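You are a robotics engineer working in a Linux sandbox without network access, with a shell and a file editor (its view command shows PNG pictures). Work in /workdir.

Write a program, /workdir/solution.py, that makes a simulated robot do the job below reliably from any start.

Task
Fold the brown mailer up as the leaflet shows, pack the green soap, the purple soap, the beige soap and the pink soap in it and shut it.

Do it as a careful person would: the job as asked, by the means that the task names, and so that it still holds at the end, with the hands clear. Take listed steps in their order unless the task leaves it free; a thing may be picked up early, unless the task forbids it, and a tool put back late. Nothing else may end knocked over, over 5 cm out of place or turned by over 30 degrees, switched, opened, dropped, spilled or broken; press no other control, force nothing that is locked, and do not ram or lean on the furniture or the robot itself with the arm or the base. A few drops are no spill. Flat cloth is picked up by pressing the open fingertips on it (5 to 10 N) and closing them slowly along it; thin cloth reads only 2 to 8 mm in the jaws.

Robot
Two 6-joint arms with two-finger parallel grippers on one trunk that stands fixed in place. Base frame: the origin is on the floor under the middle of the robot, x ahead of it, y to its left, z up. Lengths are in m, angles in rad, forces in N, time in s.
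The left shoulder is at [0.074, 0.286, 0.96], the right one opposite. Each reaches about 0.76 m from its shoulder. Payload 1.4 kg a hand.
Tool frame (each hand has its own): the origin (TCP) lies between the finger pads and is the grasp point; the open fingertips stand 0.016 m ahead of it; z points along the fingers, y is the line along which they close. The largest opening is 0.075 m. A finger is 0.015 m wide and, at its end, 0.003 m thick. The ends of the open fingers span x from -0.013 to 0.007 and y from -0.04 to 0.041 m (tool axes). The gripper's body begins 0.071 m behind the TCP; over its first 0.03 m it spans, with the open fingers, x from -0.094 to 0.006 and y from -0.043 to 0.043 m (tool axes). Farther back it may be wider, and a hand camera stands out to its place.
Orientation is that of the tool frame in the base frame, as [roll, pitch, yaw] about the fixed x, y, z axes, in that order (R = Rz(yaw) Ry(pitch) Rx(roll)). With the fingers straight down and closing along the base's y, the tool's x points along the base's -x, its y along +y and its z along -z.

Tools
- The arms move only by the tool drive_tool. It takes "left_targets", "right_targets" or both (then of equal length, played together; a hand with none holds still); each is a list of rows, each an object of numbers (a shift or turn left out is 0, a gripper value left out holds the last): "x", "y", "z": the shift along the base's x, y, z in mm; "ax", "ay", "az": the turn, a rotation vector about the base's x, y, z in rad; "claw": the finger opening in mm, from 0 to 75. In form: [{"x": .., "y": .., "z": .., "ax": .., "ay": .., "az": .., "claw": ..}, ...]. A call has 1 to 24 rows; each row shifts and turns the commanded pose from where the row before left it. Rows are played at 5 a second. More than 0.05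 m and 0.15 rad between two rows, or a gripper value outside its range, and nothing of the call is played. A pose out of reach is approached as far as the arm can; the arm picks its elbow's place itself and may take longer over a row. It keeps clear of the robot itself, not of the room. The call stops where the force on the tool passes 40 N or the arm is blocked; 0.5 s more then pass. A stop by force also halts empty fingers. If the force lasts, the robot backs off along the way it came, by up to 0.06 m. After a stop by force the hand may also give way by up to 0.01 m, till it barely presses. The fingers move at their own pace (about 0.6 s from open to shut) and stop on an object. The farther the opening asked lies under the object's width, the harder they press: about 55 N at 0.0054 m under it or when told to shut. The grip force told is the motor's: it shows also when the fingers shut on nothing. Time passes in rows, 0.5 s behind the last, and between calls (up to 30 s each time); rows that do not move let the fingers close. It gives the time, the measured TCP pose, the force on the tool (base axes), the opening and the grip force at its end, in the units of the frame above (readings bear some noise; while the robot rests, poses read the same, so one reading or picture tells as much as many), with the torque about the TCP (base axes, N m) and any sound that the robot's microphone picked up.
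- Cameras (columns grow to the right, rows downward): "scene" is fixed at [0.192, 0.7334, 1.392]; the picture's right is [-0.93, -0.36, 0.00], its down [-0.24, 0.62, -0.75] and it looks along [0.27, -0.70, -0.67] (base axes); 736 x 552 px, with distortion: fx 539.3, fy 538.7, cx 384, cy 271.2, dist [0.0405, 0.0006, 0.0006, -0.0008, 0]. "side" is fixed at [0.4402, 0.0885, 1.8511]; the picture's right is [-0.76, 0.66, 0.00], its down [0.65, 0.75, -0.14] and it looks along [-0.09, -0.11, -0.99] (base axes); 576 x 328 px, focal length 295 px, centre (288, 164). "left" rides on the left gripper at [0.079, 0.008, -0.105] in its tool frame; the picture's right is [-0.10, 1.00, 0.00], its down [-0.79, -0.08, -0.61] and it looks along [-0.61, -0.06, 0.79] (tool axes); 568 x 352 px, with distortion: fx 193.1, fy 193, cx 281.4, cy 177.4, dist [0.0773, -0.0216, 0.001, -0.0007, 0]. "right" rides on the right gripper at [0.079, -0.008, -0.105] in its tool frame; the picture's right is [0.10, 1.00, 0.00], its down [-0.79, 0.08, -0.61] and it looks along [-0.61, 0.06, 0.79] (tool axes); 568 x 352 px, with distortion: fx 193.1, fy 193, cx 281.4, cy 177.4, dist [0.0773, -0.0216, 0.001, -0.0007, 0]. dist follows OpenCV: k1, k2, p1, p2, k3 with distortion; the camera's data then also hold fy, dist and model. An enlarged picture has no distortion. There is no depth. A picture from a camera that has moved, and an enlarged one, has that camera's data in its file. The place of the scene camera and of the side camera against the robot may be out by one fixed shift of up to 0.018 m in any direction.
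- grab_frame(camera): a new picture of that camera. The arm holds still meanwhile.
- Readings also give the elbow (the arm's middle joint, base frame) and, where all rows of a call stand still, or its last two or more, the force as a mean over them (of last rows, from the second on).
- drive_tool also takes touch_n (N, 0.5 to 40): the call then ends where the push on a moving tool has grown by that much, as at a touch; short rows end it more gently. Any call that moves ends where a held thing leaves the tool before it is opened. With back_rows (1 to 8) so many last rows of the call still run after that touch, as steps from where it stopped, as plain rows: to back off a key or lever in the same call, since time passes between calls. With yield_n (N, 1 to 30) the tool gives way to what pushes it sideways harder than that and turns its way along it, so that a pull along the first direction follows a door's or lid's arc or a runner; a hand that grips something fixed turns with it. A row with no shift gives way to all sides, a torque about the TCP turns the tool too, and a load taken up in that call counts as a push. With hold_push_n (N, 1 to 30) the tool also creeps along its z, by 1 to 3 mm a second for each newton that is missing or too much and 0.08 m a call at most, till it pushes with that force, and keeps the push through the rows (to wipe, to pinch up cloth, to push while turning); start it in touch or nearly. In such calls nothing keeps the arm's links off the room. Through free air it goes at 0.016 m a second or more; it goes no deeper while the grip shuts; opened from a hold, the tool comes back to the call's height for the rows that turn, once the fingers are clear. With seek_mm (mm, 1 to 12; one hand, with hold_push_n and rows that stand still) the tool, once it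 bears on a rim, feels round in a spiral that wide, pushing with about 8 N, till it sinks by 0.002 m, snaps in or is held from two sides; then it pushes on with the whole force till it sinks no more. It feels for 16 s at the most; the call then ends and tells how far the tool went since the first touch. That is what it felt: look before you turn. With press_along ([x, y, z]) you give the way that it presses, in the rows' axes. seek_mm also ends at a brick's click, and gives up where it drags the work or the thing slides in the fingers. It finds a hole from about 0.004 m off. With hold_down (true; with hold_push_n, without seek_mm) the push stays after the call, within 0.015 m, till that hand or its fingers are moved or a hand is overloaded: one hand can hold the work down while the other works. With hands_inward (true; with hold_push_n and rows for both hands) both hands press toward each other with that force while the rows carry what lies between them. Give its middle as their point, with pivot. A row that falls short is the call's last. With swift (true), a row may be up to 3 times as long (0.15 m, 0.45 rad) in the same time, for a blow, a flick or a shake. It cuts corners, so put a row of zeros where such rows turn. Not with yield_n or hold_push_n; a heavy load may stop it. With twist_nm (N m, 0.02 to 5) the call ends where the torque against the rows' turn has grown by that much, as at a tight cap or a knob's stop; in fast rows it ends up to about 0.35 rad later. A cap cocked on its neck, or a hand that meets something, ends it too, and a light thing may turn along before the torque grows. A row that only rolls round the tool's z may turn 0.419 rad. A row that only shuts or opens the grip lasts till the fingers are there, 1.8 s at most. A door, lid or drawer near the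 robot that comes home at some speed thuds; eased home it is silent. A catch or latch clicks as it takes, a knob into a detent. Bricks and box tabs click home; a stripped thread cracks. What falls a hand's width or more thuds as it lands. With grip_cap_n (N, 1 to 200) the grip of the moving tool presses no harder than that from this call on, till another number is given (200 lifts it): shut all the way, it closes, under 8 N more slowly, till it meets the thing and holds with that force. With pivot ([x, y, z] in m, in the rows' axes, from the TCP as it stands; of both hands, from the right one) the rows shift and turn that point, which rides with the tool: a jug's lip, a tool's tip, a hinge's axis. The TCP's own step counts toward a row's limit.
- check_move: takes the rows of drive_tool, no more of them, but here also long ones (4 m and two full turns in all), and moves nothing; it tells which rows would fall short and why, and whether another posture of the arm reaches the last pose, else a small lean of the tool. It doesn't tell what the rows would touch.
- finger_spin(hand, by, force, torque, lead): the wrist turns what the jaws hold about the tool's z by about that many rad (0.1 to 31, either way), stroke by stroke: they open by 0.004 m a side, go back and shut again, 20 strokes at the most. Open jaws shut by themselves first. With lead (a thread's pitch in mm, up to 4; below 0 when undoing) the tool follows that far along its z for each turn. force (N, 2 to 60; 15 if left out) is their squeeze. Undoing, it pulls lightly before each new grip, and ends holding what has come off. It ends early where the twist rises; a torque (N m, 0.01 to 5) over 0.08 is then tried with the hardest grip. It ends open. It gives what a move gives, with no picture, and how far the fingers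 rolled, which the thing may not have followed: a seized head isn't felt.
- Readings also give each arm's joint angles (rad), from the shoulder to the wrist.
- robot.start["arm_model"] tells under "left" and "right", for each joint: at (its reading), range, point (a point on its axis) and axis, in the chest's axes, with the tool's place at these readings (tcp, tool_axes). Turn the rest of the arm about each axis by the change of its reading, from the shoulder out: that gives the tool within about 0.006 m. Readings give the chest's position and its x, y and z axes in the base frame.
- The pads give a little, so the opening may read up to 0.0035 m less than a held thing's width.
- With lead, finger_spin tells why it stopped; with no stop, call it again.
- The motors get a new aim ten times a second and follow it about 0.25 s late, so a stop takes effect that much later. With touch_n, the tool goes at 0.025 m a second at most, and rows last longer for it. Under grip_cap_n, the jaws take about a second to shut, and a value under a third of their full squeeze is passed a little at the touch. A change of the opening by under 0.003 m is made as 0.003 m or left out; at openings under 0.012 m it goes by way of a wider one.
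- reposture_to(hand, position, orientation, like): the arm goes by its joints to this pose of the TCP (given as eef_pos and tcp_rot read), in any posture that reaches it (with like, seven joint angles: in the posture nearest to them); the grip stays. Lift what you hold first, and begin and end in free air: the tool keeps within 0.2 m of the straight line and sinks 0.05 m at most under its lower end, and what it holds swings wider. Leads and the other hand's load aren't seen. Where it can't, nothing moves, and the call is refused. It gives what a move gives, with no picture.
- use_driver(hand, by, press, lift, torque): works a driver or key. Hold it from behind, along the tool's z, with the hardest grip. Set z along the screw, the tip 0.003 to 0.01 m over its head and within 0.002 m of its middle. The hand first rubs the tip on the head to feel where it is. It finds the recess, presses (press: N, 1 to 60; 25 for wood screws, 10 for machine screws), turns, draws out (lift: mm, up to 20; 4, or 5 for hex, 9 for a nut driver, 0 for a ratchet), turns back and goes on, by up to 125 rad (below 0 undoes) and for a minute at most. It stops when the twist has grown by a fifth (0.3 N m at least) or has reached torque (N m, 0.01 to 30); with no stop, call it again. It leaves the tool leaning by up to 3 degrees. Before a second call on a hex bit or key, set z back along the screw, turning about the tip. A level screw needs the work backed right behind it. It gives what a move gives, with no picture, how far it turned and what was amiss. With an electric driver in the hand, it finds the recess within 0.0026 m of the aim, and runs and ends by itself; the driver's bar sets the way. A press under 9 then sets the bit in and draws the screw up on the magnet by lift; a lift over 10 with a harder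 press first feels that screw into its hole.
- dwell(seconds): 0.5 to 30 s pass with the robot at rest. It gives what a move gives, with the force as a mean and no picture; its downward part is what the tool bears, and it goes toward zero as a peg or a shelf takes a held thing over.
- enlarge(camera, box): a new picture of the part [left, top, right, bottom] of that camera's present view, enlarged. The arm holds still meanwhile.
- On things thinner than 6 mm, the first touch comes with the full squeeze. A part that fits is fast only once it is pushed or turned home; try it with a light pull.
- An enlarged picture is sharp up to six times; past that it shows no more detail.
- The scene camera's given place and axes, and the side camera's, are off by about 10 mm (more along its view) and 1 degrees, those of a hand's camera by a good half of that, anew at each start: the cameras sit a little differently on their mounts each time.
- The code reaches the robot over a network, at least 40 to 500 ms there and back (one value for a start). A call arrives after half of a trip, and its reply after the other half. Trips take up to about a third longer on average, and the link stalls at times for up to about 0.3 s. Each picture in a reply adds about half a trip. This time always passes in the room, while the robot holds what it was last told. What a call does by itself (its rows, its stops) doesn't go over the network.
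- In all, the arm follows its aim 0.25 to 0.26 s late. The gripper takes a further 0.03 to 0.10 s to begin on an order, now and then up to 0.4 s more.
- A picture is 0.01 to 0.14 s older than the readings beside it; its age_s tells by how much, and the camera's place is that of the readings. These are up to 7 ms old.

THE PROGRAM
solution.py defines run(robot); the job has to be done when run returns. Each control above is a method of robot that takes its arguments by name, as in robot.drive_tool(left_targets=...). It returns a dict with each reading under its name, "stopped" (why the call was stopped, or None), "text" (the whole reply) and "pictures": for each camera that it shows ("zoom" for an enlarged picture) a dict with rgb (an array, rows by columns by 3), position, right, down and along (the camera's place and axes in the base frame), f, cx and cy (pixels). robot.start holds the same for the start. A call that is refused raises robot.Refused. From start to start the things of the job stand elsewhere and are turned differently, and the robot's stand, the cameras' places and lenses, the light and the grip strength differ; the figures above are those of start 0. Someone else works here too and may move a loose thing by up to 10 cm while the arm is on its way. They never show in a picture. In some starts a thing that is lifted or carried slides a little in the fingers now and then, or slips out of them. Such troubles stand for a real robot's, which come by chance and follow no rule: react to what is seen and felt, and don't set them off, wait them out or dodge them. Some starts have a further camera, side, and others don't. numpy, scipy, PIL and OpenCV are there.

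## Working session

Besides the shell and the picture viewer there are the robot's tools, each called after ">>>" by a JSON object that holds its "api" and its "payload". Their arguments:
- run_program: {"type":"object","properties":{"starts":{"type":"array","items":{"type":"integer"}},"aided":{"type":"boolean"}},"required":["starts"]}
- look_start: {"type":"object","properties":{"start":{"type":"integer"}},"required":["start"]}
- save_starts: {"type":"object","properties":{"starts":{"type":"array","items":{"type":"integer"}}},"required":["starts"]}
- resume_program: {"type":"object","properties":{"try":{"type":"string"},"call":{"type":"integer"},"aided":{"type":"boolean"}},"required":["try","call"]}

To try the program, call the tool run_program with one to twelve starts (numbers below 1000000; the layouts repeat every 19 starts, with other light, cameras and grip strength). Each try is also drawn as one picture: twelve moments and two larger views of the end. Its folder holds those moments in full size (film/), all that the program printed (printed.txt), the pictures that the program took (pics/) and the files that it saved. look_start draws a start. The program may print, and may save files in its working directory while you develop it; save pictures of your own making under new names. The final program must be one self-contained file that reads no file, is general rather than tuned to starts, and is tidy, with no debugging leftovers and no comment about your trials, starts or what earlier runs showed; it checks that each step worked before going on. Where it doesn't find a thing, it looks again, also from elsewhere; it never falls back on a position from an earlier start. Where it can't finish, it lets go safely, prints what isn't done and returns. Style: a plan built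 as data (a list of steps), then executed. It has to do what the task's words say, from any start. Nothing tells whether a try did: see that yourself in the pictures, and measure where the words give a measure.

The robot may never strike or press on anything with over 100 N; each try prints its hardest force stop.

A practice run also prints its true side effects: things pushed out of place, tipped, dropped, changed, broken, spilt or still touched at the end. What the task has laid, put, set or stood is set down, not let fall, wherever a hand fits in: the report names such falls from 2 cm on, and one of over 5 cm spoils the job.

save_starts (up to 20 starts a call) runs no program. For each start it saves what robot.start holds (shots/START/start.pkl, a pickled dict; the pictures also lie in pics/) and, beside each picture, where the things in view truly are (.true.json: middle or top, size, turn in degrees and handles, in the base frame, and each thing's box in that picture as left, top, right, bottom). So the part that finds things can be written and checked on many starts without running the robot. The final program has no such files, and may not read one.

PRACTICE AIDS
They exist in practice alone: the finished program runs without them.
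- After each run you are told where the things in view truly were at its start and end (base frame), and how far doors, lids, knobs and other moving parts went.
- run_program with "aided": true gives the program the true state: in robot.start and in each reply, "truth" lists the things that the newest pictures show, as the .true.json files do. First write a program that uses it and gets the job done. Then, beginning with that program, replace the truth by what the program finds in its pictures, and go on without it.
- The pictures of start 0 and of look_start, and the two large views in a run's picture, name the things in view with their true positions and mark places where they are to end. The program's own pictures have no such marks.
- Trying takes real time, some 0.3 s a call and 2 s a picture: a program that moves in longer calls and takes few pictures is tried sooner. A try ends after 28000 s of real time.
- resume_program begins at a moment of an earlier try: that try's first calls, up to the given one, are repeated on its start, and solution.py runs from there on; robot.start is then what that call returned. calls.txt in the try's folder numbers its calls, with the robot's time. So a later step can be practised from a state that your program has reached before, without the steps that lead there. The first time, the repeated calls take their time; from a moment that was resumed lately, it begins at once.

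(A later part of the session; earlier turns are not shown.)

```bash
cd /workdir; ls; wc -l dev/*.py; cat dev/plan.py
```

```text
dev
pics
runs
shots
solution.py
start0
   207 dev/arm.py
   305 dev/bench.py
   109 dev/blank.py
   144 dev/body.py
    12 dev/build.py
    59 dev/cam.py
   113 dev/debug.py
     3 dev/dry.py
    65 dev/e0.py
    46 dev/e1.py
    39 dev/e2.py
    32 dev/e3.py
    24 dev/e4.py
     9 dev/ed.py
    85 dev/fake.py
   170 dev/kin.py
    16 dev/lib.py
    24 dev/maps.py
    11 dev/mont.py
    12 dev/moved.py
   171 dev/pack.py
     6 dev/pics.py
   136 dev/place.py
    89 dev/plan.py
    10 dev/plot.py
    21 dev/redo.py
    40 dev/show.py
   504 dev/skills.py
    15 dev/soaps.py
   116 dev/table.py
   266 dev/track.py
  2859 total


# ---------------------------------------------------------------- the plan

SQUARE, ASKEW = np.array([0.41, 0.05, -90 * DEG]), np.array([0.42, 0.08, -35 * DEG])
PACKING = np.array([0.42, 0.08, -45 * DEG])


class Step(NamedTuple):
    what: str
    done: Callable      # these two take the packer
    act: Callable
    tries: int = 5


def folding(name, least, station, *jobs, tries=5):
    """The step that works a crease till it rests at the angle least."""
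    return Step(f"folding the {name}", lambda packer: packer.angle(name) >= least,
                lambda packer: packer.fold(station, *(functools.partial(job, packer, name) for job in jobs)), tries)


def raise_handle(packer):
    """The flat blank can only be dragged; a raised wall or ear lets the hands turn it, too."""
    jobs = [(job, name) for name in RIMS for job in (Packer.front_wall if "wall" in name else Packer.back_ear, Packer.pinch)]
    packer.fold(None, *(functools.partial(job, packer, name) for job, name in jobs))


def creasing(side):
    return Step(f"creasing the top of the {side} wall", lambda packer: packer.angle(f"{side} wall top") + packer.angle(f"{side} inner wall") > 45,
                lambda packer: packer.fold(SQUARE + (0, 0, SIDES[side] * 8 * DEG), lambda: packer.iron(side)))


def rolling(side):
    return Step(f"rolling the {side} wall in", lambda packer: packer.rolled(side),
                lambda packer: packer.fold(SQUARE, lambda: packer.seat(side) or packer.roll(side)), 7)


def packing(name):
    return Step(f"packing the {name}", lambda packer: name in packer.packed, lambda packer: packer.pack(PACKING, name), 8)


PLAN = [
    Step("finding the mailer", lambda packer: packer.tray is not None, Packer.explore, 2),
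    Step("raising a panel to hold the blank by", Packer.handles, raise_handle, 12),
    folding("front wall", 78, SQUARE, Packer.front_wall, Packer.pinch, tries=8),
    folding("right back ear", 66, SQUARE, Packer.back_ear, Packer.pinch, tries=8),
    folding("left back ear", 66, SQUARE, Packer.back_ear, Packer.pinch, tries=8),
    folding("back wall", 38, SQUARE, Packer.back_wall, Packer.held_back_wall),
    folding("right front ear", 62, SQUARE, Packer.front_ear),
    folding("left front ear", 62, SQUARE, Packer.front_ear),
    folding("right outer wall", 35, SQUARE, Packer.outer_wall),
    folding("left outer wall", 35, SQUARE, Packer.outer_wall),
    creasing("right"),
    rolling("right"),
    creasing("left"),
    rolling("left"),
    *map(packing, SOAP_TINTS),
    folding("right wing", 78, SQUARE, Packer.wing),
    folding("left wing", 78, SQUARE, Packer.wing),
    folding("tuck flap", 50, SQUARE, Packer.flap),
    folding("lid", 38, ASKEW, Packer.lid),
    folding("lid", 85, ASKEW, Packer.tuck),
]


def carry_out(packer, step):
    """Try the step till it is seen to be done; after trouble, let go and look afresh."""
    shaken, packer.tried = False, {hand: [] for hand in HANDS}
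    for _ in range(step.tries):
        try:
            if shaken:
                packer.recover()
            shaken = False
            if step.done(packer):
                return True
            step.act(packer)
        except (Trouble, packer.robot.Refused) as trouble:
            print(f"{step.what}: {trouble}")
            shaken = True
    return not shaken and step.done(packer)


def run(robot):
    packer = Packer(robot)
    undone = list(PLAN)
    while undone and carry_out(packer, undone[0]):
        del undone[0]
    packer.retire()
    print("Not done: " + ", ".join(dict.fromkeys(step.what for step in undone)) if undone else "The mailer is packed and shut.")
```

```bash
cd /workdir; cat dev/skills.py
```

```text
# ---------------------------------------------------------------- folding

SET_SHARE, HELD_SHARE, SET_START = 0.57, 0.65, 10 * DEG
CREASE_STIFFNESS = BLANK.hinged * [1.0 if "wing" in name else 1.6 for name in BLANK.names]


def set_by(rest, angle, share=SET_SHARE):
    """Where creases come to rest once they have been bent to the angle; they keep more of it when held there."""
    return np.maximum(rest, share * (angle - SET_START))


def moments(rest, folds):
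    return CREASE_STIFFNESS * (folds - set_by(rest, folds))


class Spot:
    """A place on a panel's rim (mm, in the flat drawing), to be pushed from behind or, with way -1, from in front.
    The fingers reach past it by a share of its height, up to a depth, and bear on it at least so squarely."""

    def __init__(self, x, y, depth=11, share=0.5, square=0.6, way=1):
        self.point, self.depth, self.share, self.square, self.way = np.array([x, y, 0]) * MM, depth * MM, share, square, way
        nearest = np.argmin(norm(BLANK.points - self.point) + BLANK.at_root)
        self.panel, self.out = BLANK.owner[nearest], BLANK.normals[nearest]
        outward = BLANK.outward[self.panel]
        self.length = (self.point - BLANK.crease[self.panel]) @ outward
        self.root = frame(axes(EZ, np.cross(EZ, outward)), self.point - self.length * outward)

    def rim(self, frames):
        """The spot's place, the way out of the panel there, and the way in which it is pushed."""
        T = frames[self.panel]
        return apply(T, self.point), T[:3, :3] @ self.out, self.way * T[:3, 2]

    def lever(self, frames, crease):
        """How the spot moves with a crease that carries it."""
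        hinges, ways = BLANK.hinges(frames)
        edge, out, _ = self.rim(frames)
        return np.cross(ways[crease], edge - 0.7 * self.depth * out - hinges[crease])

    def touched(self, frames, turns):
        """Tool poses in which the shut fingers reach past the rim and touch the panel, how squarely they bear,
        and how much they do so with their side instead of their end."""
        edge, out, normal = self.rim(frames)
        along, ahead = np.cross(out, normal), turns[..., 2]
        flat = unit(ahead - (ahead @ along)[..., None] * along)
        on_face = (flat @ normal > 0)[..., None]
        side, depth = np.where(on_face, normal, np.cross(flat, along)), min(self.depth, max(11 * MM, self.share * (edge[2] - TABLE)))
        pose = touching(turns, edge - normal * HALF_CARD + depth * np.where(on_face, -out, flat), side, depth)
        sunk = np.maximum(TABLE - apply(pose, TIP_MIDDLE)[..., 2] + finger_reach(turns, -EZ, depth), 0)
        return shifted(pose, sunk[..., None] * EZ), side @ normal, finger_reach(turns, normal, 1) - finger_reach(turns, normal, 0)


class Grip:
    """Where the fingertips lie on a panel that is held by its faces (mm, in the flat drawing), and how they point."""

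    def __init__(self, x, y, inward, lean):
        self.tips, self.inward, self.lean = np.array([x, y, 0]) * MM, unit([*inward, 0]), lean
        self.panel = BLANK.panel_at(self.tips)
        self.creases = np.nonzero(BLANK.carries[:, self.panel])[0]


RIMS = {"front wall": [Spot(x, -108.3, 19) for x in (25, -25, 56, -56)], "right back ear": [Spot(136, 77)], "left back ear": [Spot(-136, 77)]}
FRONT_GRIPS = [Grip(x, -85, (0, 1), 54) for x in (30, -30, 55, -55)]
EAR_GRIPS = {side: [Grip(s * x, y, (-s, -0.8), 33) for x, y in ((112, 85), (112, 89), (108, 90))] for side, s in SIDES.items()}
BOTH_EARS = EAR_GRIPS["left"] + EAR_GRIPS["right"]
BASE_PRESSES = [(0, 10), (-40, 10), (40, 10), (-40, 25), (40, 25)]
FLAP_GRIPS = [Grip(x, 238, (0, -1), 60) for x in (0, 40, -40)]
FLAP_ENDS = [Grip(s * 50, 240, (-s, -0.5), 60) for s in SIDES.values()]
SIDE_PARTS = {side: [BLANK.index[f"{side} {name}"] for name in ("outer wall", "wall top", "inner wall", "front ear", "back ear")]
              for side in SIDES}
ROLLED = np.array([89.5, 83.5, 96.2, 89.5, 89.5]) * DEG
LOWEST_RIM, LIFTED_RIM, LIFT, PRIED = 13 * MM, 25 * MM, 50 * MM, 14.6
SKID, SKID_WAY = np.array([-5, 0, 16]) * MM, unit([-0.92, 0, -1])
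SKID_TURNS = np.array([rot(EZ * way) @ rot(EX * 47 * DEG) @ axes(-EZ, EY) for way in np.arange(-48, 49, 8) * DEG])

IRON_TURNS = np.array([rot(EZ * way) @ rot(EX * roll) @ axes(-EZ, -EX) for way in np.arange(-40, 41, 8) * DEG for roll in np.arange(-24, 25, 8) * DEG])

# The push outward and upward (N), then the x and z of the fingers' lower edge (mm), and the hand's lean outward (degrees).
IRON = np.array([(-1.5, 0, 86, 82, 44), (-1.5, -0.5, 65, 76, 44), (-1.5, -1.5, 54, 66, 44), (-1.5, -4, 54, 52, 44)])
IRON_PRESSES = np.array([(-3, -12), (-2, -20), (-1.5, -28)])
# The push outward and upward (N), then the inner finger's x and z and the opening (mm), and the hand's lean outward (degrees).
ROLL = np.array([(-1.5, 0, 90, 66, 48, 40), (-2.5, 0, 55, 69, 45, 40), (-2, -1, 56, 50, 36, 20), (-1, -2, 56, 34, 36, 0), (-1, -2, 60, 24, 31, 0),
                 (0, -3, 66, 9, 24, 0), (0, 0, 80, 18, 8, 0)])
# The lid's and the flap's angle (degrees), then the lower finger's y and z (mm); the opening (mm), and the push along y and z (N).
TUCK = np.array([(0, 0, 35, 0, 0), (50, 90, 35, 1.5, -1), (52, 112, 35, 2.5, -1), (60, 112, 35, 2.5, -1), (70, 109, 35, 2.5, -1.5)])
SHUT = np.array([(-64, 52, 44, 1, -1.5), (-67, 36, 50, 0, -2), (-67, 18, 50, 0, -8)])


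class Folder(Bench):
    """The jobs by which the hands work the card."""

    def angle(self, name):
        return self.tracker.folds[BLANK.index[name]] / DEG

    def folded(self, angles):
        """The present folds, with the base down and these creases at other angles (degrees)."""
        folds = np.r_[0, self.tracker.folds[1:]]
        for name, angle in angles.items():
            folds[BLANK.index[name]] = angle * DEG
        return folds

    def expect(self, folds, creases, slid=3 * MM):
        """These creases were worked, and should now stand as in folds."""
        self.tracker.doubt(slid, np.nonzero(self.tracker.folds > 10 * DEG)[0], DEG)
        self.tracker.doubt(0, creases)
        self.tracker.folds[:] = np.where(self.tracker.locked, self.tracker.folds, folds)

    def land(self, arm):
        """Bear lightly on what lies under the fingertips; gives how much higher it lies than was thought."""
        self.move(arm, arm.aim, -6 * EZ)
        return min(max(arm.miss()[2], -3 * MM), 4 * MM)

    def pinching(self, spot, tilt):
        """One finger stands on the spot's rim, the other one behind its crease, and the hand leans back about that one."""
        rest, heel = self.tracker.folds[spot.panel], 67 * MM - spot.length
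        foot, tilts = np.array([0, heel, HALF_CARD]), np.r_[-2, np.linspace(-2, tilt, 5)] * DEG
        across = np.arcsin(np.sin(rest) + heel / spot.length * np.sin(tilts))
        widths = heel * np.cos(tilts) + spot.length * np.cos(across) + np.where(np.arange(6), -MM, 7 * MM)

        def course(turns):
            poses = [about(foot + 2 * MM * EY, -EX, tilt) @ touching(turns, foot - EY * width / 2, -EZ) for tilt, width in zip(tilts, widths)]
            above = shifted(poses[0], EZ * (0.015 + spot.length * np.sin(rest)))
            return self.tracker.box() @ spot.root @ np.array([above, *poses]), tilt / 6 - 4 * turns[..., 2, 2] - 10
        scene = without(self.mailer_cloud()[BLANK.skin_owner != spot.panel], apply(self.tracker.box() @ spot.root, foot), 0.07)
        return Stroke(course, straddling(EY, -EZ, 35), [scene] * 7, [widths[0], *widths], (tilts + across)[-1], 20)

    def pinch(self, name):
        """Pry a flat panel up so far that a finger fits under it."""
        def perform(work):
            self.arrive(work)
            arm, poses, widths = work.arm, work.poses(), work.stroke.openings
            self.move(arm, poses[1], pace=0.008)
            poses = shifted(poses, self.land(arm) * EZ)
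            self.move(arm, poses[2], -9 * EZ, claws=widths[2] - 5 * MM, grip_cap_n=9)
            self.set_claw(arm, arm.claw)
            self.move(arm, poses[2], -20 * EZ)
            self.set_claw(arm, widths[2] - 14 * MM, grip_cap_n=6)
            self.move(arm, poses[2:], -20 * EZ)
            self.probe(arm, 'up')
            self.move(arm, poses[-2:1:-1], -7 * EZ, claws=widths[0])
            self.leave(arm, poses[0])
            self.expect(set_by(self.tracker.folds, self.folded({name: work.stroke.about / DEG})), [BLANK.index[name]], 5 * MM)
        if self.angle(name) < PRIED:
            return Job([self.pinching(spot, tilt) for spot in RIMS[name] for tilt in (34, 40)], perform, [BLANK.index[name]])

    def gripped(self, grip, states, turns):
        local = frame(turns, grip.tips - turns @ TIP)
        return [self.tracker.frames(folds)[grip.panel] @ local for folds in states]

    def gripping(self, grip, states, press, merit=0, alone=True):
        """The stroke that takes a panel by its faces and follows it through these folds."""
        def course(turns):
            poses = self.gripped(grip, states, turns)
            return [backed(poses[0], GRIP_LEAVE), *poses], merit + turns[..., 2] @ grip.inward
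        scenes = [self.mailer_cloud(), *(self.mailer_cloud(folds)[BLANK.skin_owner != grip.panel] for folds in states)]
        openings = [GRIP_OPENING] * 2 + [4 * MM] * (len(states) - 1)
        turns = straddling(EZ, grip.inward, grip.lean, 3)
        return Stroke(course, turns, scenes, openings, (grip, states[-1]), press, len(states) * (alone and len(states) > 1))

    def grip(self, grips, press=HOLDING_PUSH):
        """Hold the mailer down by a panel's faces."""
        states = [self.tracker.folds.copy()] + [self.folded({})] * bool(self.tracker.folds[BASE])

        def perform(work):
            self.grasp(work)
            self.move(work.arm, work.poses()[len(states)], -press * EZ)
            self.tracker.pin([BASE], 0)
        return Job([self.gripping(grip, states, press) for grip in grips], perform, grips[0].creases)

    def twist(self, grips, name, angles, press, hold=None, setting=8):
        """Bend a crease to the greatest of the angles that can be had, by a grip on a panel that it carries, and keep it there."""
        def perform(work):
            self.grasp(work)
            arm, (grip, bent), before = work.arm, work.stroke.about, self.tracker.folds.copy()
            bent = self.folded({name: bent[crease] / DEG})
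            poses = self.gripped(grip, np.linspace(before, bent, 11), work.turn)
            self.expect(bent, grip.creases, 5 * MM)
            self.tracker.pin([BASE], 0)
            for k, share in enumerate((0.5, 0.8, 1, 1, 1, 1)):
                self.strive(arm, poses[min(2 * k + 1, 10):2 * k + 3], -share * press * EZ)
            arm.bent = crease, set_by(before, bent)[crease]
            self.probe(arm, 'twisted')
            self.call("dwell", seconds=setting)
        crease = BLANK.index[name]
        strokes = [self.gripping(grip, np.linspace(self.tracker.folds, self.folded({name: angle}), 3), press, (angle - max(angles)) / 12, not hold)
                   for angle in angles for grip in grips]
        return Job(strokes, perform, np.concatenate([grip.creases for grip in grips]), hold)

    def pressing(self, x, y, press):
        """The stroke that stands the open fingertips on the flat card, to both sides of the place x, y (mm)."""
        place = np.array([x * MM, y * MM, HALF_CARD])

        def course(turns):
            pose = self.tracker.box() @ touching(turns, place, -EZ)
            feet = np.abs(place) + np.abs(turns[..., 1]) * WATCH_OPENING / 2
            return [shifted(backed(pose, 0.012), 0.012 * EZ), pose], np.where((feet[..., 0] < 0.08) & (feet[..., 1] < 0.1), -turns[..., 2, 2], -9)
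        turns = np.vstack([straddling(rot(EZ * way) @ EX, -EZ, 45, 15) for way in np.arange(0, 180, 15) * DEG])
        cloud = self.mailer_cloud()
        return Stroke(course, turns, [cloud[cloud[:, 2] > TABLE + 4 * MM]] * 2, [WATCH_OPENING] * 2, None, press)

    def press(self, places, press=HOLDING_PUSH):
        """Hold the flat card down with the fingertips."""
        def perform(work):
            self.arrive(work)
            self.move(work.arm, work.poses()[1], pace=0.008)
            self.move(work.arm, shifted(work.arm.aim, self.land(work.arm) * EZ), -press * EZ)
        return Job([self.pressing(x, y, press) for x, y in places], perform)

    def pushing(self, spot, states, merit=0):
        """The stroke that pushes a panel at the spot through these folds."""
        low = spot.rim(self.tracker.frames())[0][2] < TABLE + 0.02

        def course(turns):
            turns = self.tracker.box()[:3, :3] @ turns
            poses, square, sidelong = zip(*(spot.touched(self.tracker.frames(folds), turns) for folds in states))
            _, out, normal = spot.rim(self.tracker.frames(states[0]))
            back = 0.025 * unit(out * [1, 1, 0]) + 0.02 * EZ if low else -0.014 * normal - (0.008 + spot.depth / 2) * turns[..., 2]
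            return [shifted(poses[0], back), *poses], merit + 2 - 3 * np.mean(sidelong, 0) - 9 * (np.min(square, 0) < spot.square)
        scenes = [without(self.mailer_cloud(folds), spot.rim(self.tracker.frames(folds))[0], spot.depth + 0.009) for folds in states]
        return Stroke(course, TURNS, scenes[:1] + scenes, [0] * (len(scenes) + 1), spot)

    def push(self, work, crease, states, rest):
        """Lead the pushing hand through these folds; tells whether it neither slipped off the panel nor stuck."""
        spot = work.stroke.about
        for folds in states:
            frames = self.tracker.frames(folds)
            lever, normal = spot.lever(frames, crease), spot.rim(frames)[2]
            pose = spot.touched(frames, self.tracker.box()[:3, :3] @ work.turn)[0]
            miss = self.strive(work.arm, pose, normal * moments(rest, folds)[crease] / max(lever @ normal, 0.02), MOST_LEAD)
            if miss @ normal > 15 * MM or norm(miss) > 40 * MM:
                return False
        return True

    def set_against(self, work):
        """Bring the pushing fingers up to their spot, or under it while the holding hand lifts the mailer."""
        arm, holder, spot = work.arm, self.other(work.arm), work.stroke.about
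        edge, out, normal = spot.rim(self.tracker.frames())
        if edge[2] > TABLE + 0.02:
            return self.move(arm, shifted(work.poses()[1], -4 * MM * normal), pace=0.008, settle=3, within=1.5 * MM)
        held, push, lying = holder.aim, holder.force, edge[2] < TABLE + LOWEST_RIM
        try:
            if lying:
                self.move(holder, [held, shifted(held, LIFT * EZ)], settle=1)
            self.move(arm, shifted(work.poses()[1], 0.018 * unit(out * [1, 1, 0]) + 4 * MM * EZ), pace=0.008, settle=2)
            self.move(arm, work.poses()[1], pace=0.008, settle=1)
        finally:
            if lying:
                self.move(holder, [held, held], [0 * EZ, push])

    def bend(self, name, spots, angle, hold):
        """Push the named crease to the angle, at one of the spots, and let it spring back against the hand."""
< truncated lines 253-258 >
...orm(work):
            self.arrive(work)
            self.set_against(work)
            self.probe(work.arm, f'set miss{work.arm.miss() / MM}')
            arm, spot, rest = work.arm, work.stroke.about, set_by(before, keys[-1], HELD_SHARE)
            steps = 2 + int((keys[-1] - start)[crease] * norm(spot.lever(frames, crease)) / (6 * MM + 0.06 * spot.length))
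            self.expect(rest, [crease])
            if self.push(work, crease, np.linspace(start, keys[-1], steps)[[*range(1, steps), -1]], before):
                self.probe(arm, f'bent holder{self.other(arm).gave() / MM}')
                self.call("dwell", seconds=8)
                self.push(work, crease, np.linspace(keys[-1], rest, 5)[1:], rest)
                self.leave(arm, self.pushing(spot, [rest]).course(work.turn)[0][0])
        carried = np.nonzero(BLANK.carries[crease])[0]
        return Job([self.pushing(spot, keys, -0.2 * k) for k, spot in enumerate(spots)], perform, carried, hold)

    def side_job(self, side, stroking, perform):
        """Work on a side wall, while the other hand keeps the back wall up or the mailer down."""
        def begin(work):
            if not stands:
                self.make_out([work.arm])
            self.arrive(work)
            perform(work, self.tracker.box()[:3, 0] * SIDES[side])
        stands = self.angle("back wall") > 80
        hold = self.grip(FRONT_GRIPS) if stands else self.twist(EAR_GRIPS[OTHER[side]], "back wall", [90], 10, setting=1)
        cloud = self.mailer_cloud(self.folded({"back wall": 90}))
        scenes = cloud, cloud[~np.isin(BLANK.skin_owner, SIDE_PARTS[side])]
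        return Job([stroking(side, y * MM, *scenes) for y in (-8, 7, 22)], begin, SIDE_PARTS[side] + [FRONT, BACK], hold)

    def ironing(self, side, y, first, later):
        """The stroke that pushes a side wall up and over, and bears down on its top with the sloping side of the shut fingers."""
        slopes = np.linspace(self.tracker.folds[SIDE_PARTS[side][0]], 80 * DEG, 3)
        rise = np.column_stack([(0, -0.5, -1), np.zeros(3), 96 + 92 * np.cos(slopes), 92 * np.sin(slopes) - 6, (25, 35, 44)])
        path = np.vstack([rise[0] + (0, 0, 32, 12, 0), rise[0] + (0, 0, 16, 0, 0), rise[1:], IRON])

        def course(turns):
            merit, turns = 40 * y - np.abs(turns[..., 1, 2]) - np.abs(turns[..., 0, 1]), rot(EZ * np.pi * (side == "left")) @ turns
            leant = [turns @ rot(EY * lean * DEG) for lean in path[:, 4]]
            return [self.tracker.box() @ frame(R, (SIDES[side] * x, y, z) - R @ SKID) for R, (x, z) in zip(leant, path[:, 2:4] * MM)], merit
        return Stroke(course, IRON_TURNS, [first] + [later] * (len(path) - 1), [0] * len(path), path[:, :2], -IRON_PRESSES[-1, 1])

    def iron(self, side):
        """Crease the narrow top of a side wall; otherwise the bend may all go to the crease next to it, and the tabs don't reach down."""
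        def perform(work, outward):
            arm, poses, before, ironed = work.arm, work.poses(), self.folded({}), self.folded({})
            ironed[SIDE_PARTS[side][:3]] = np.array([90, 100, 30]) * DEG
            self.expect(set_by(before, ironed, HELD_SHARE), SIDE_PARTS[side])
            for pose, push in zip(poses[1:], work.stroke.about[1:] @ [outward, EZ]):
                self.strive(arm, pose, push, 12 * MM)
                self.probe(arm, f'iron {self.other(arm).gave() / MM}')
            for press in IRON_PRESSES @ [outward, EZ]:
                self.play(arm, arm.orders([shifted(poses[-1], self.other(arm).gave())], [press]), 0)
                self.probe(arm, f'press {press}')
            self.call("dwell", seconds=15)
            self.probe(arm, 'ironed')
            self.move(arm, arm.pose(), -2 * (outward + EZ))
            self.leave(arm, [shifted(arm.aim, 0.03 * outward + 0.012 * EZ), shifted(poses[1], 0.03 * EZ)])
        return self.side_job(side, self.ironing, perform)

    def rolling(self, side, y, first, later):
        """The stroke that pushes a side wall up with one finger, rolls its inner wall over with the other, and squeezes the two together."""
        outer = self.tracker.folds[SIDE_PARTS[side][0]]
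        start = np.array([0, 0, 95 + 52 * np.cos(outer), 20 + 52 * np.sin(outer), 50, 40])
        path = np.vstack([start + (0, 0, 7, 25, 0, 0), start, ROLL])

        def course(turns):
            fingers = path[:, 2:4] @ [SIDES[side] * EX, EZ] * MM + y * EY
            return [self.tracker.box() @ about(finger, SIDES[side] * EY, lean * DEG) @ touching(turns, finger + SIDES[side] * EX * opening * MM / 2, -EZ)
                    for finger, (opening, lean) in zip(fingers, path[:, 4:])], 16 * y - turns[..., 2, 2]
        return Stroke(course, straddling(EX, -EZ, 45), [first] + [later] * (len(path) - 1), list(path[:, 4] * MM), path[:, :2])

    def roll(self, side):
        """Roll a side wall in over its ears."""
        def perform(work, outward):
            arm, poses, openings, rolled = work.arm, work.poses(), work.stroke.openings, self.folded({})
            rolled[SIDE_PARTS[side]] = ROLLED
            sprung = set_by(self.folded({}), rolled, HELD_SHARE)
            self.expect(sprung, SIDE_PARTS[side])
            self.heard.clear()
            for pose, push, opening in list(zip(poses, work.stroke.about @ [outward, EZ], openings))[1:-1]:
                self.strive(arm, pose, push, 12 * MM, claws=opening, grip_cap_n=CARD_GRIP)
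                self.probe(arm, f'roll {self.other(arm).gave() / MM}')
            squeezed = shifted(poses[-1], self.other(arm).gave())
            self.move(arm, squeezed, pace=0.008, claws=openings[-1])
            self.set_claw(arm, 3 * MM)
            self.probe(arm, 'squeezed')
            self.squeezed = side if 5 * MM < arm.opening < 10 * MM else None
            self.move(arm, squeezed, 3 * outward - 2 * EZ)
            self.set_claw(arm, 16 * MM)
            self.probe(arm, 'eased')
            self.move(arm, shifted(squeezed, 4 * MM * outward - 8 * MM * EZ), 4 * (outward - EZ))
            self.probe(arm, 'dragged')
            self.move(arm, shifted(squeezed, -2 * MM * outward), claws=0.024)
            self.leave(arm, backed(arm.aim, 0.06))
            self.clicks[side] += self.heard.count("click")
            self.tracker.rivals = [sprung]
            self.expect(rolled, SIDE_PARTS[side])
            if self.other(arm).bent:
                self.make_out([arm])
                if self.angle(f"{side} outer wall") > 80:
                    self.other(arm).bent = None
        return self.side_job(side, self.rolling, perform)

    def seat(self, side):
        """Bear down on a wall that has been squeezed and stays up, till its tabs are home."""
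        def course(turns):
            pose = self.tracker.box() @ touching(turns, np.array([SIDES[side] * 82, 0, 56]) * MM, -EZ)
            return [shifted(pose, 0.02 * EZ), pose], -turns[..., 2, 2] - 3 * np.abs(turns[..., 0, 2])

        def perform(work):
            self.arrive(work)
            self.heard.clear()
            self.move(work.arm, work.poses()[1], pace=0.006, settle=2)
            for press in (10, 18, 26):
                if self.clicks[side] + self.heard.count("click") < 2:
                    self.move(work.arm, work.arm.aim, -press * EZ)
                    self.probe(work.arm, f'seat {press}')
            self.leave(work.arm, work.poses()[::-1])
            self.clicks[side] += self.heard.count("click")
            self.squeezed = None
        if self.squeezed == side and self.angle(f"{side} outer wall") > 80:
            turns = np.vstack([rot(EX * lean * DEG) @ straddling(EY, -EZ, 8, 8) for lean in range(-45, 46, 9)])
            scenes = [self.mailer_cloud(), self.mailer_cloud()[~np.isin(BLANK.skin_owner, SIDE_PARTS[side])]]
            return Job([Stroke(course, turns, scenes, [0, 0], press=20)], perform, SIDE_PARTS[side])

    def skidding(self, spot, states, beyond):
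        """The stroke that bears down on the spot with the sloping side of the shut fingers, which reach beyond it."""
        above = self.mailer_cloud()[:, 2].max() - spot.rim(self.tracker.frames(states[0]))[0][2] + 0.015

        def course(turns):
            merit, turns = 3 * turns[..., 1, 2], self.tracker.box()[:3, :3] @ turns
            poses = [frame(turns, spot.rim(self.tracker.frames(folds))[0] - turns @ (SKID + beyond * SKID_WAY)) for folds in states]
            return [shifted(poses[0], above * EZ), *poses], merit
        scenes = [self.mailer_cloud(folds)[~BLANK.carries[LID, BLANK.skin_owner]] for folds in states]
        return Stroke(course, SKID_TURNS, [self.mailer_cloud(), *scenes], [0] * (len(states) + 1), press=10)

    def skid(self, name, spot, angle, beyond, presses, setting):
        """Fold the named crease by bearing down on the spot, so that the table takes the push."""
        keys = np.linspace(self.tracker.folds, self.folded({name: angle}), len(presses))

        def perform(work):
            self.arrive(work)
            arm, poses, rest = work.arm, work.poses(), set_by(keys[0], keys[-1])
            self.move(arm, shifted(poses[1], 3 * MM * EZ), pace=0.008, settle=2, within=1.5 * MM)
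            self.move(arm, poses[1:], np.outer(presses, -EZ), pace=0.008, settle=2, within=2 * MM)
            self.call("dwell", seconds=setting)
            self.probe(arm, f'set miss{arm.miss() / MM}')
            back = self.skidding(spot, np.linspace(rest, keys[-1], 3), beyond).course(work.turn)[0]
            self.leave(arm, [back[2], back[1], shifted(back[1], 0.03 * EZ)])
            self.expect(rest, [LID, FLAP], 5 * MM)
        return Job([self.skidding(spot, keys, beyond)], perform, [LID, FLAP])

    def back_up(self):
        """Stand the fingertips against the back wall, just under the lid's hinge."""
        def perform(work):
            self.arrive(work)
            self.move(work.arm, work.poses()[1], pace=0.006, settle=1)
        return Job([self.pushing(Spot(0, 108.3, 10), [self.tracker.folds])], perform)

    def tuck(self, _):
        """The lower of the parted fingers pushes the flap in behind the front wall, the upper one takes the lid down."""
        inward, across = unit([0, 1, -1]), unit([0, 1, 1])
        keys = [np.maximum(self.tracker.folds, self.folded({"lid": lid, "tuck flap": flap})) for lid, flap in TUCK[:, :2]]
        tips = [apply(BLANK.frames(np.eye(4), folds)[FLAP], (0, 0.249, -HALF_CARD)) for folds in keys]
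        tips = [tips[0] - 0.02 * inward, *tips, *(SHUT[:, :2] * MM @ [EY, EZ])]
        rows = np.vstack([TUCK[:1], TUCK, SHUT])
        openings = rows[:, 2] * MM

        def course(turns):
            poses = [self.tracker.box() @ touching(turns, tip + across * opening / 2, inward) for tip, opening in zip(tips, openings)]
            return poses, 2 * turns[..., 2] @ inward

        def perform(work):
            self.arrive(work)
            arm, holder = work.arm, self.other(work.arm)
            for pose, push, opening in list(zip(work.poses(), rows[:, 3:] @ self.tracker.box()[:3, 1:3].T, openings))[1:]:
                self.move(arm, shifted(pose, holder.gave()), push, pace=0.008, claws=opening)
                arm.aim = shifted(pose, holder.gave())
                self.settle(arm, 2 * (push[2] > -5), 2 * MM)
                self.probe(arm, f'miss{arm.miss() / MM} holder{holder.gave() / MM}')
            self.call("dwell", seconds=5)
            self.leave(arm, [arm.aim, shifted(arm.aim, 0.06 * EZ)])
            self.expect(self.folded({"lid": 90, "tuck flap": 89}), [LID, FLAP], 5 * MM)
        stroke = Stroke(course, straddling(across, inward, 35), [self.mailer_cloud()] + [NOTHING] * (len(tips) - 1), list(openings))
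        return Job([stroke], perform, [LID, FLAP], self.back_up())

    def front_wall(self, name):
        if self.angle(name) >= PRIED:
            return self.bend(name, RIMS[name], 146, self.press(BASE_PRESSES, 16))

    def back_ear(self, name):
        if self.angle(name) >= PRIED:
            return self.bend(name, RIMS[name], 143, self.press([(x, y) for x in (0, -40 * SIDES[name.split()[0]]) for y in (80, 40)]))

    def back_wall(self, name):
        """With one hand the wall is bent so far that the lid won't outweigh the base."""
        return self.twist(BOTH_EARS, name, (83, 92) if self.angle(name) > 12 else (74, 83, 92), 7)

    def held_back_wall(self, name):
        """While the other hand holds the base down, the wall can be bent in two goes."""
        def going(angles):
            return self.twist(BOTH_EARS, name, angles, 5, self.grip(FRONT_GRIPS))

        def perform(work):
            first.perform(work)
            self.release(work.arm)
            again = going((74, 83, 92))
            if self.angle(name) < 38 and (work := self.best(work.arm, again.strokes, self.body(self.other(work.arm)))):
                again.perform(work)
        first = going([angle for angle in (62, 74, 83, 92) if angle > min(self.angle(name), 42) + 45])
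        return first._replace(perform=perform)

    def righting(self):
        """A mailer that has tipped onto its lid is drawn back by its front wall, once the back wall lets it stay."""
        def perform(work):
            self.arrive(work)
            self.move(work.arm, work.poses()[1:], pace=0.005)
            self.leave(work.arm, backed(work.arm.aim, GRIP_LEAVE))
            self.expect(keys[-1], [BASE], 8 * MM)
        keys = np.linspace(self.tracker.folds, self.folded({}), 3)
        if self.angle("back wall") > 28:
            return Job([self.pushing(Spot(x, -108.3, 16, way=-1), keys) for x in (30, -30, 60, -60)], perform, [BASE])

    def front_ear(self, name):
        return self.bend(name, [Spot(SIDES[name.split()[0]] * 124, -98)], 139, self.grip(FRONT_GRIPS))

    def outer_wall(self, name):
        """The wall is raised by the far rim of its inner wall, or by its top if that has given way instead."""
        side = name.split()[0]
        x, depth = (195.3, 66) if self.angle(f"{side} wall top") + self.angle(f"{side} inner wall") < 45 else (139.5, 20)
        return self.bend(name, [Spot(SIDES[side] * x, y, depth, 0.7, 0.78) for y in (-42, -25)], 88, self.grip(FRONT_GRIPS))

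    def wing(self, name):
        return self.bend(name, [Spot(SIDES[name.split()[0]] * 120.7, y, 14) for y in (172, 180)], 142, self.grip(FLAP_GRIPS))

    def flap(self, name):
        return self.twist(FLAP_ENDS, name, (100, 112, 124), 1, self.grip(FRONT_GRIPS))

    def lid(self, name):
        return self.skid(name, Spot(0, 217.6), 80, 30 * MM, (10, 5, 2, 2, 2), 15)

    def rolled(self, side):
        """Whether the side wall was heard to lock and is seen to stand; from then on it is taken as rigid."""
        if self.clicks[side] >= 2 and self.angle(f"{side} outer wall") > 80:
            rigid = [BASE, FRONT, BACK, *SIDE_PARTS[side]]
            self.tracker.pin(rigid, np.r_[0, 89.5 * DEG, 90 * DEG, ROLLED])
            self.tracker.locked[rigid] = True
        return self.tracker.locked[SIDE_PARTS[side][0]]
```

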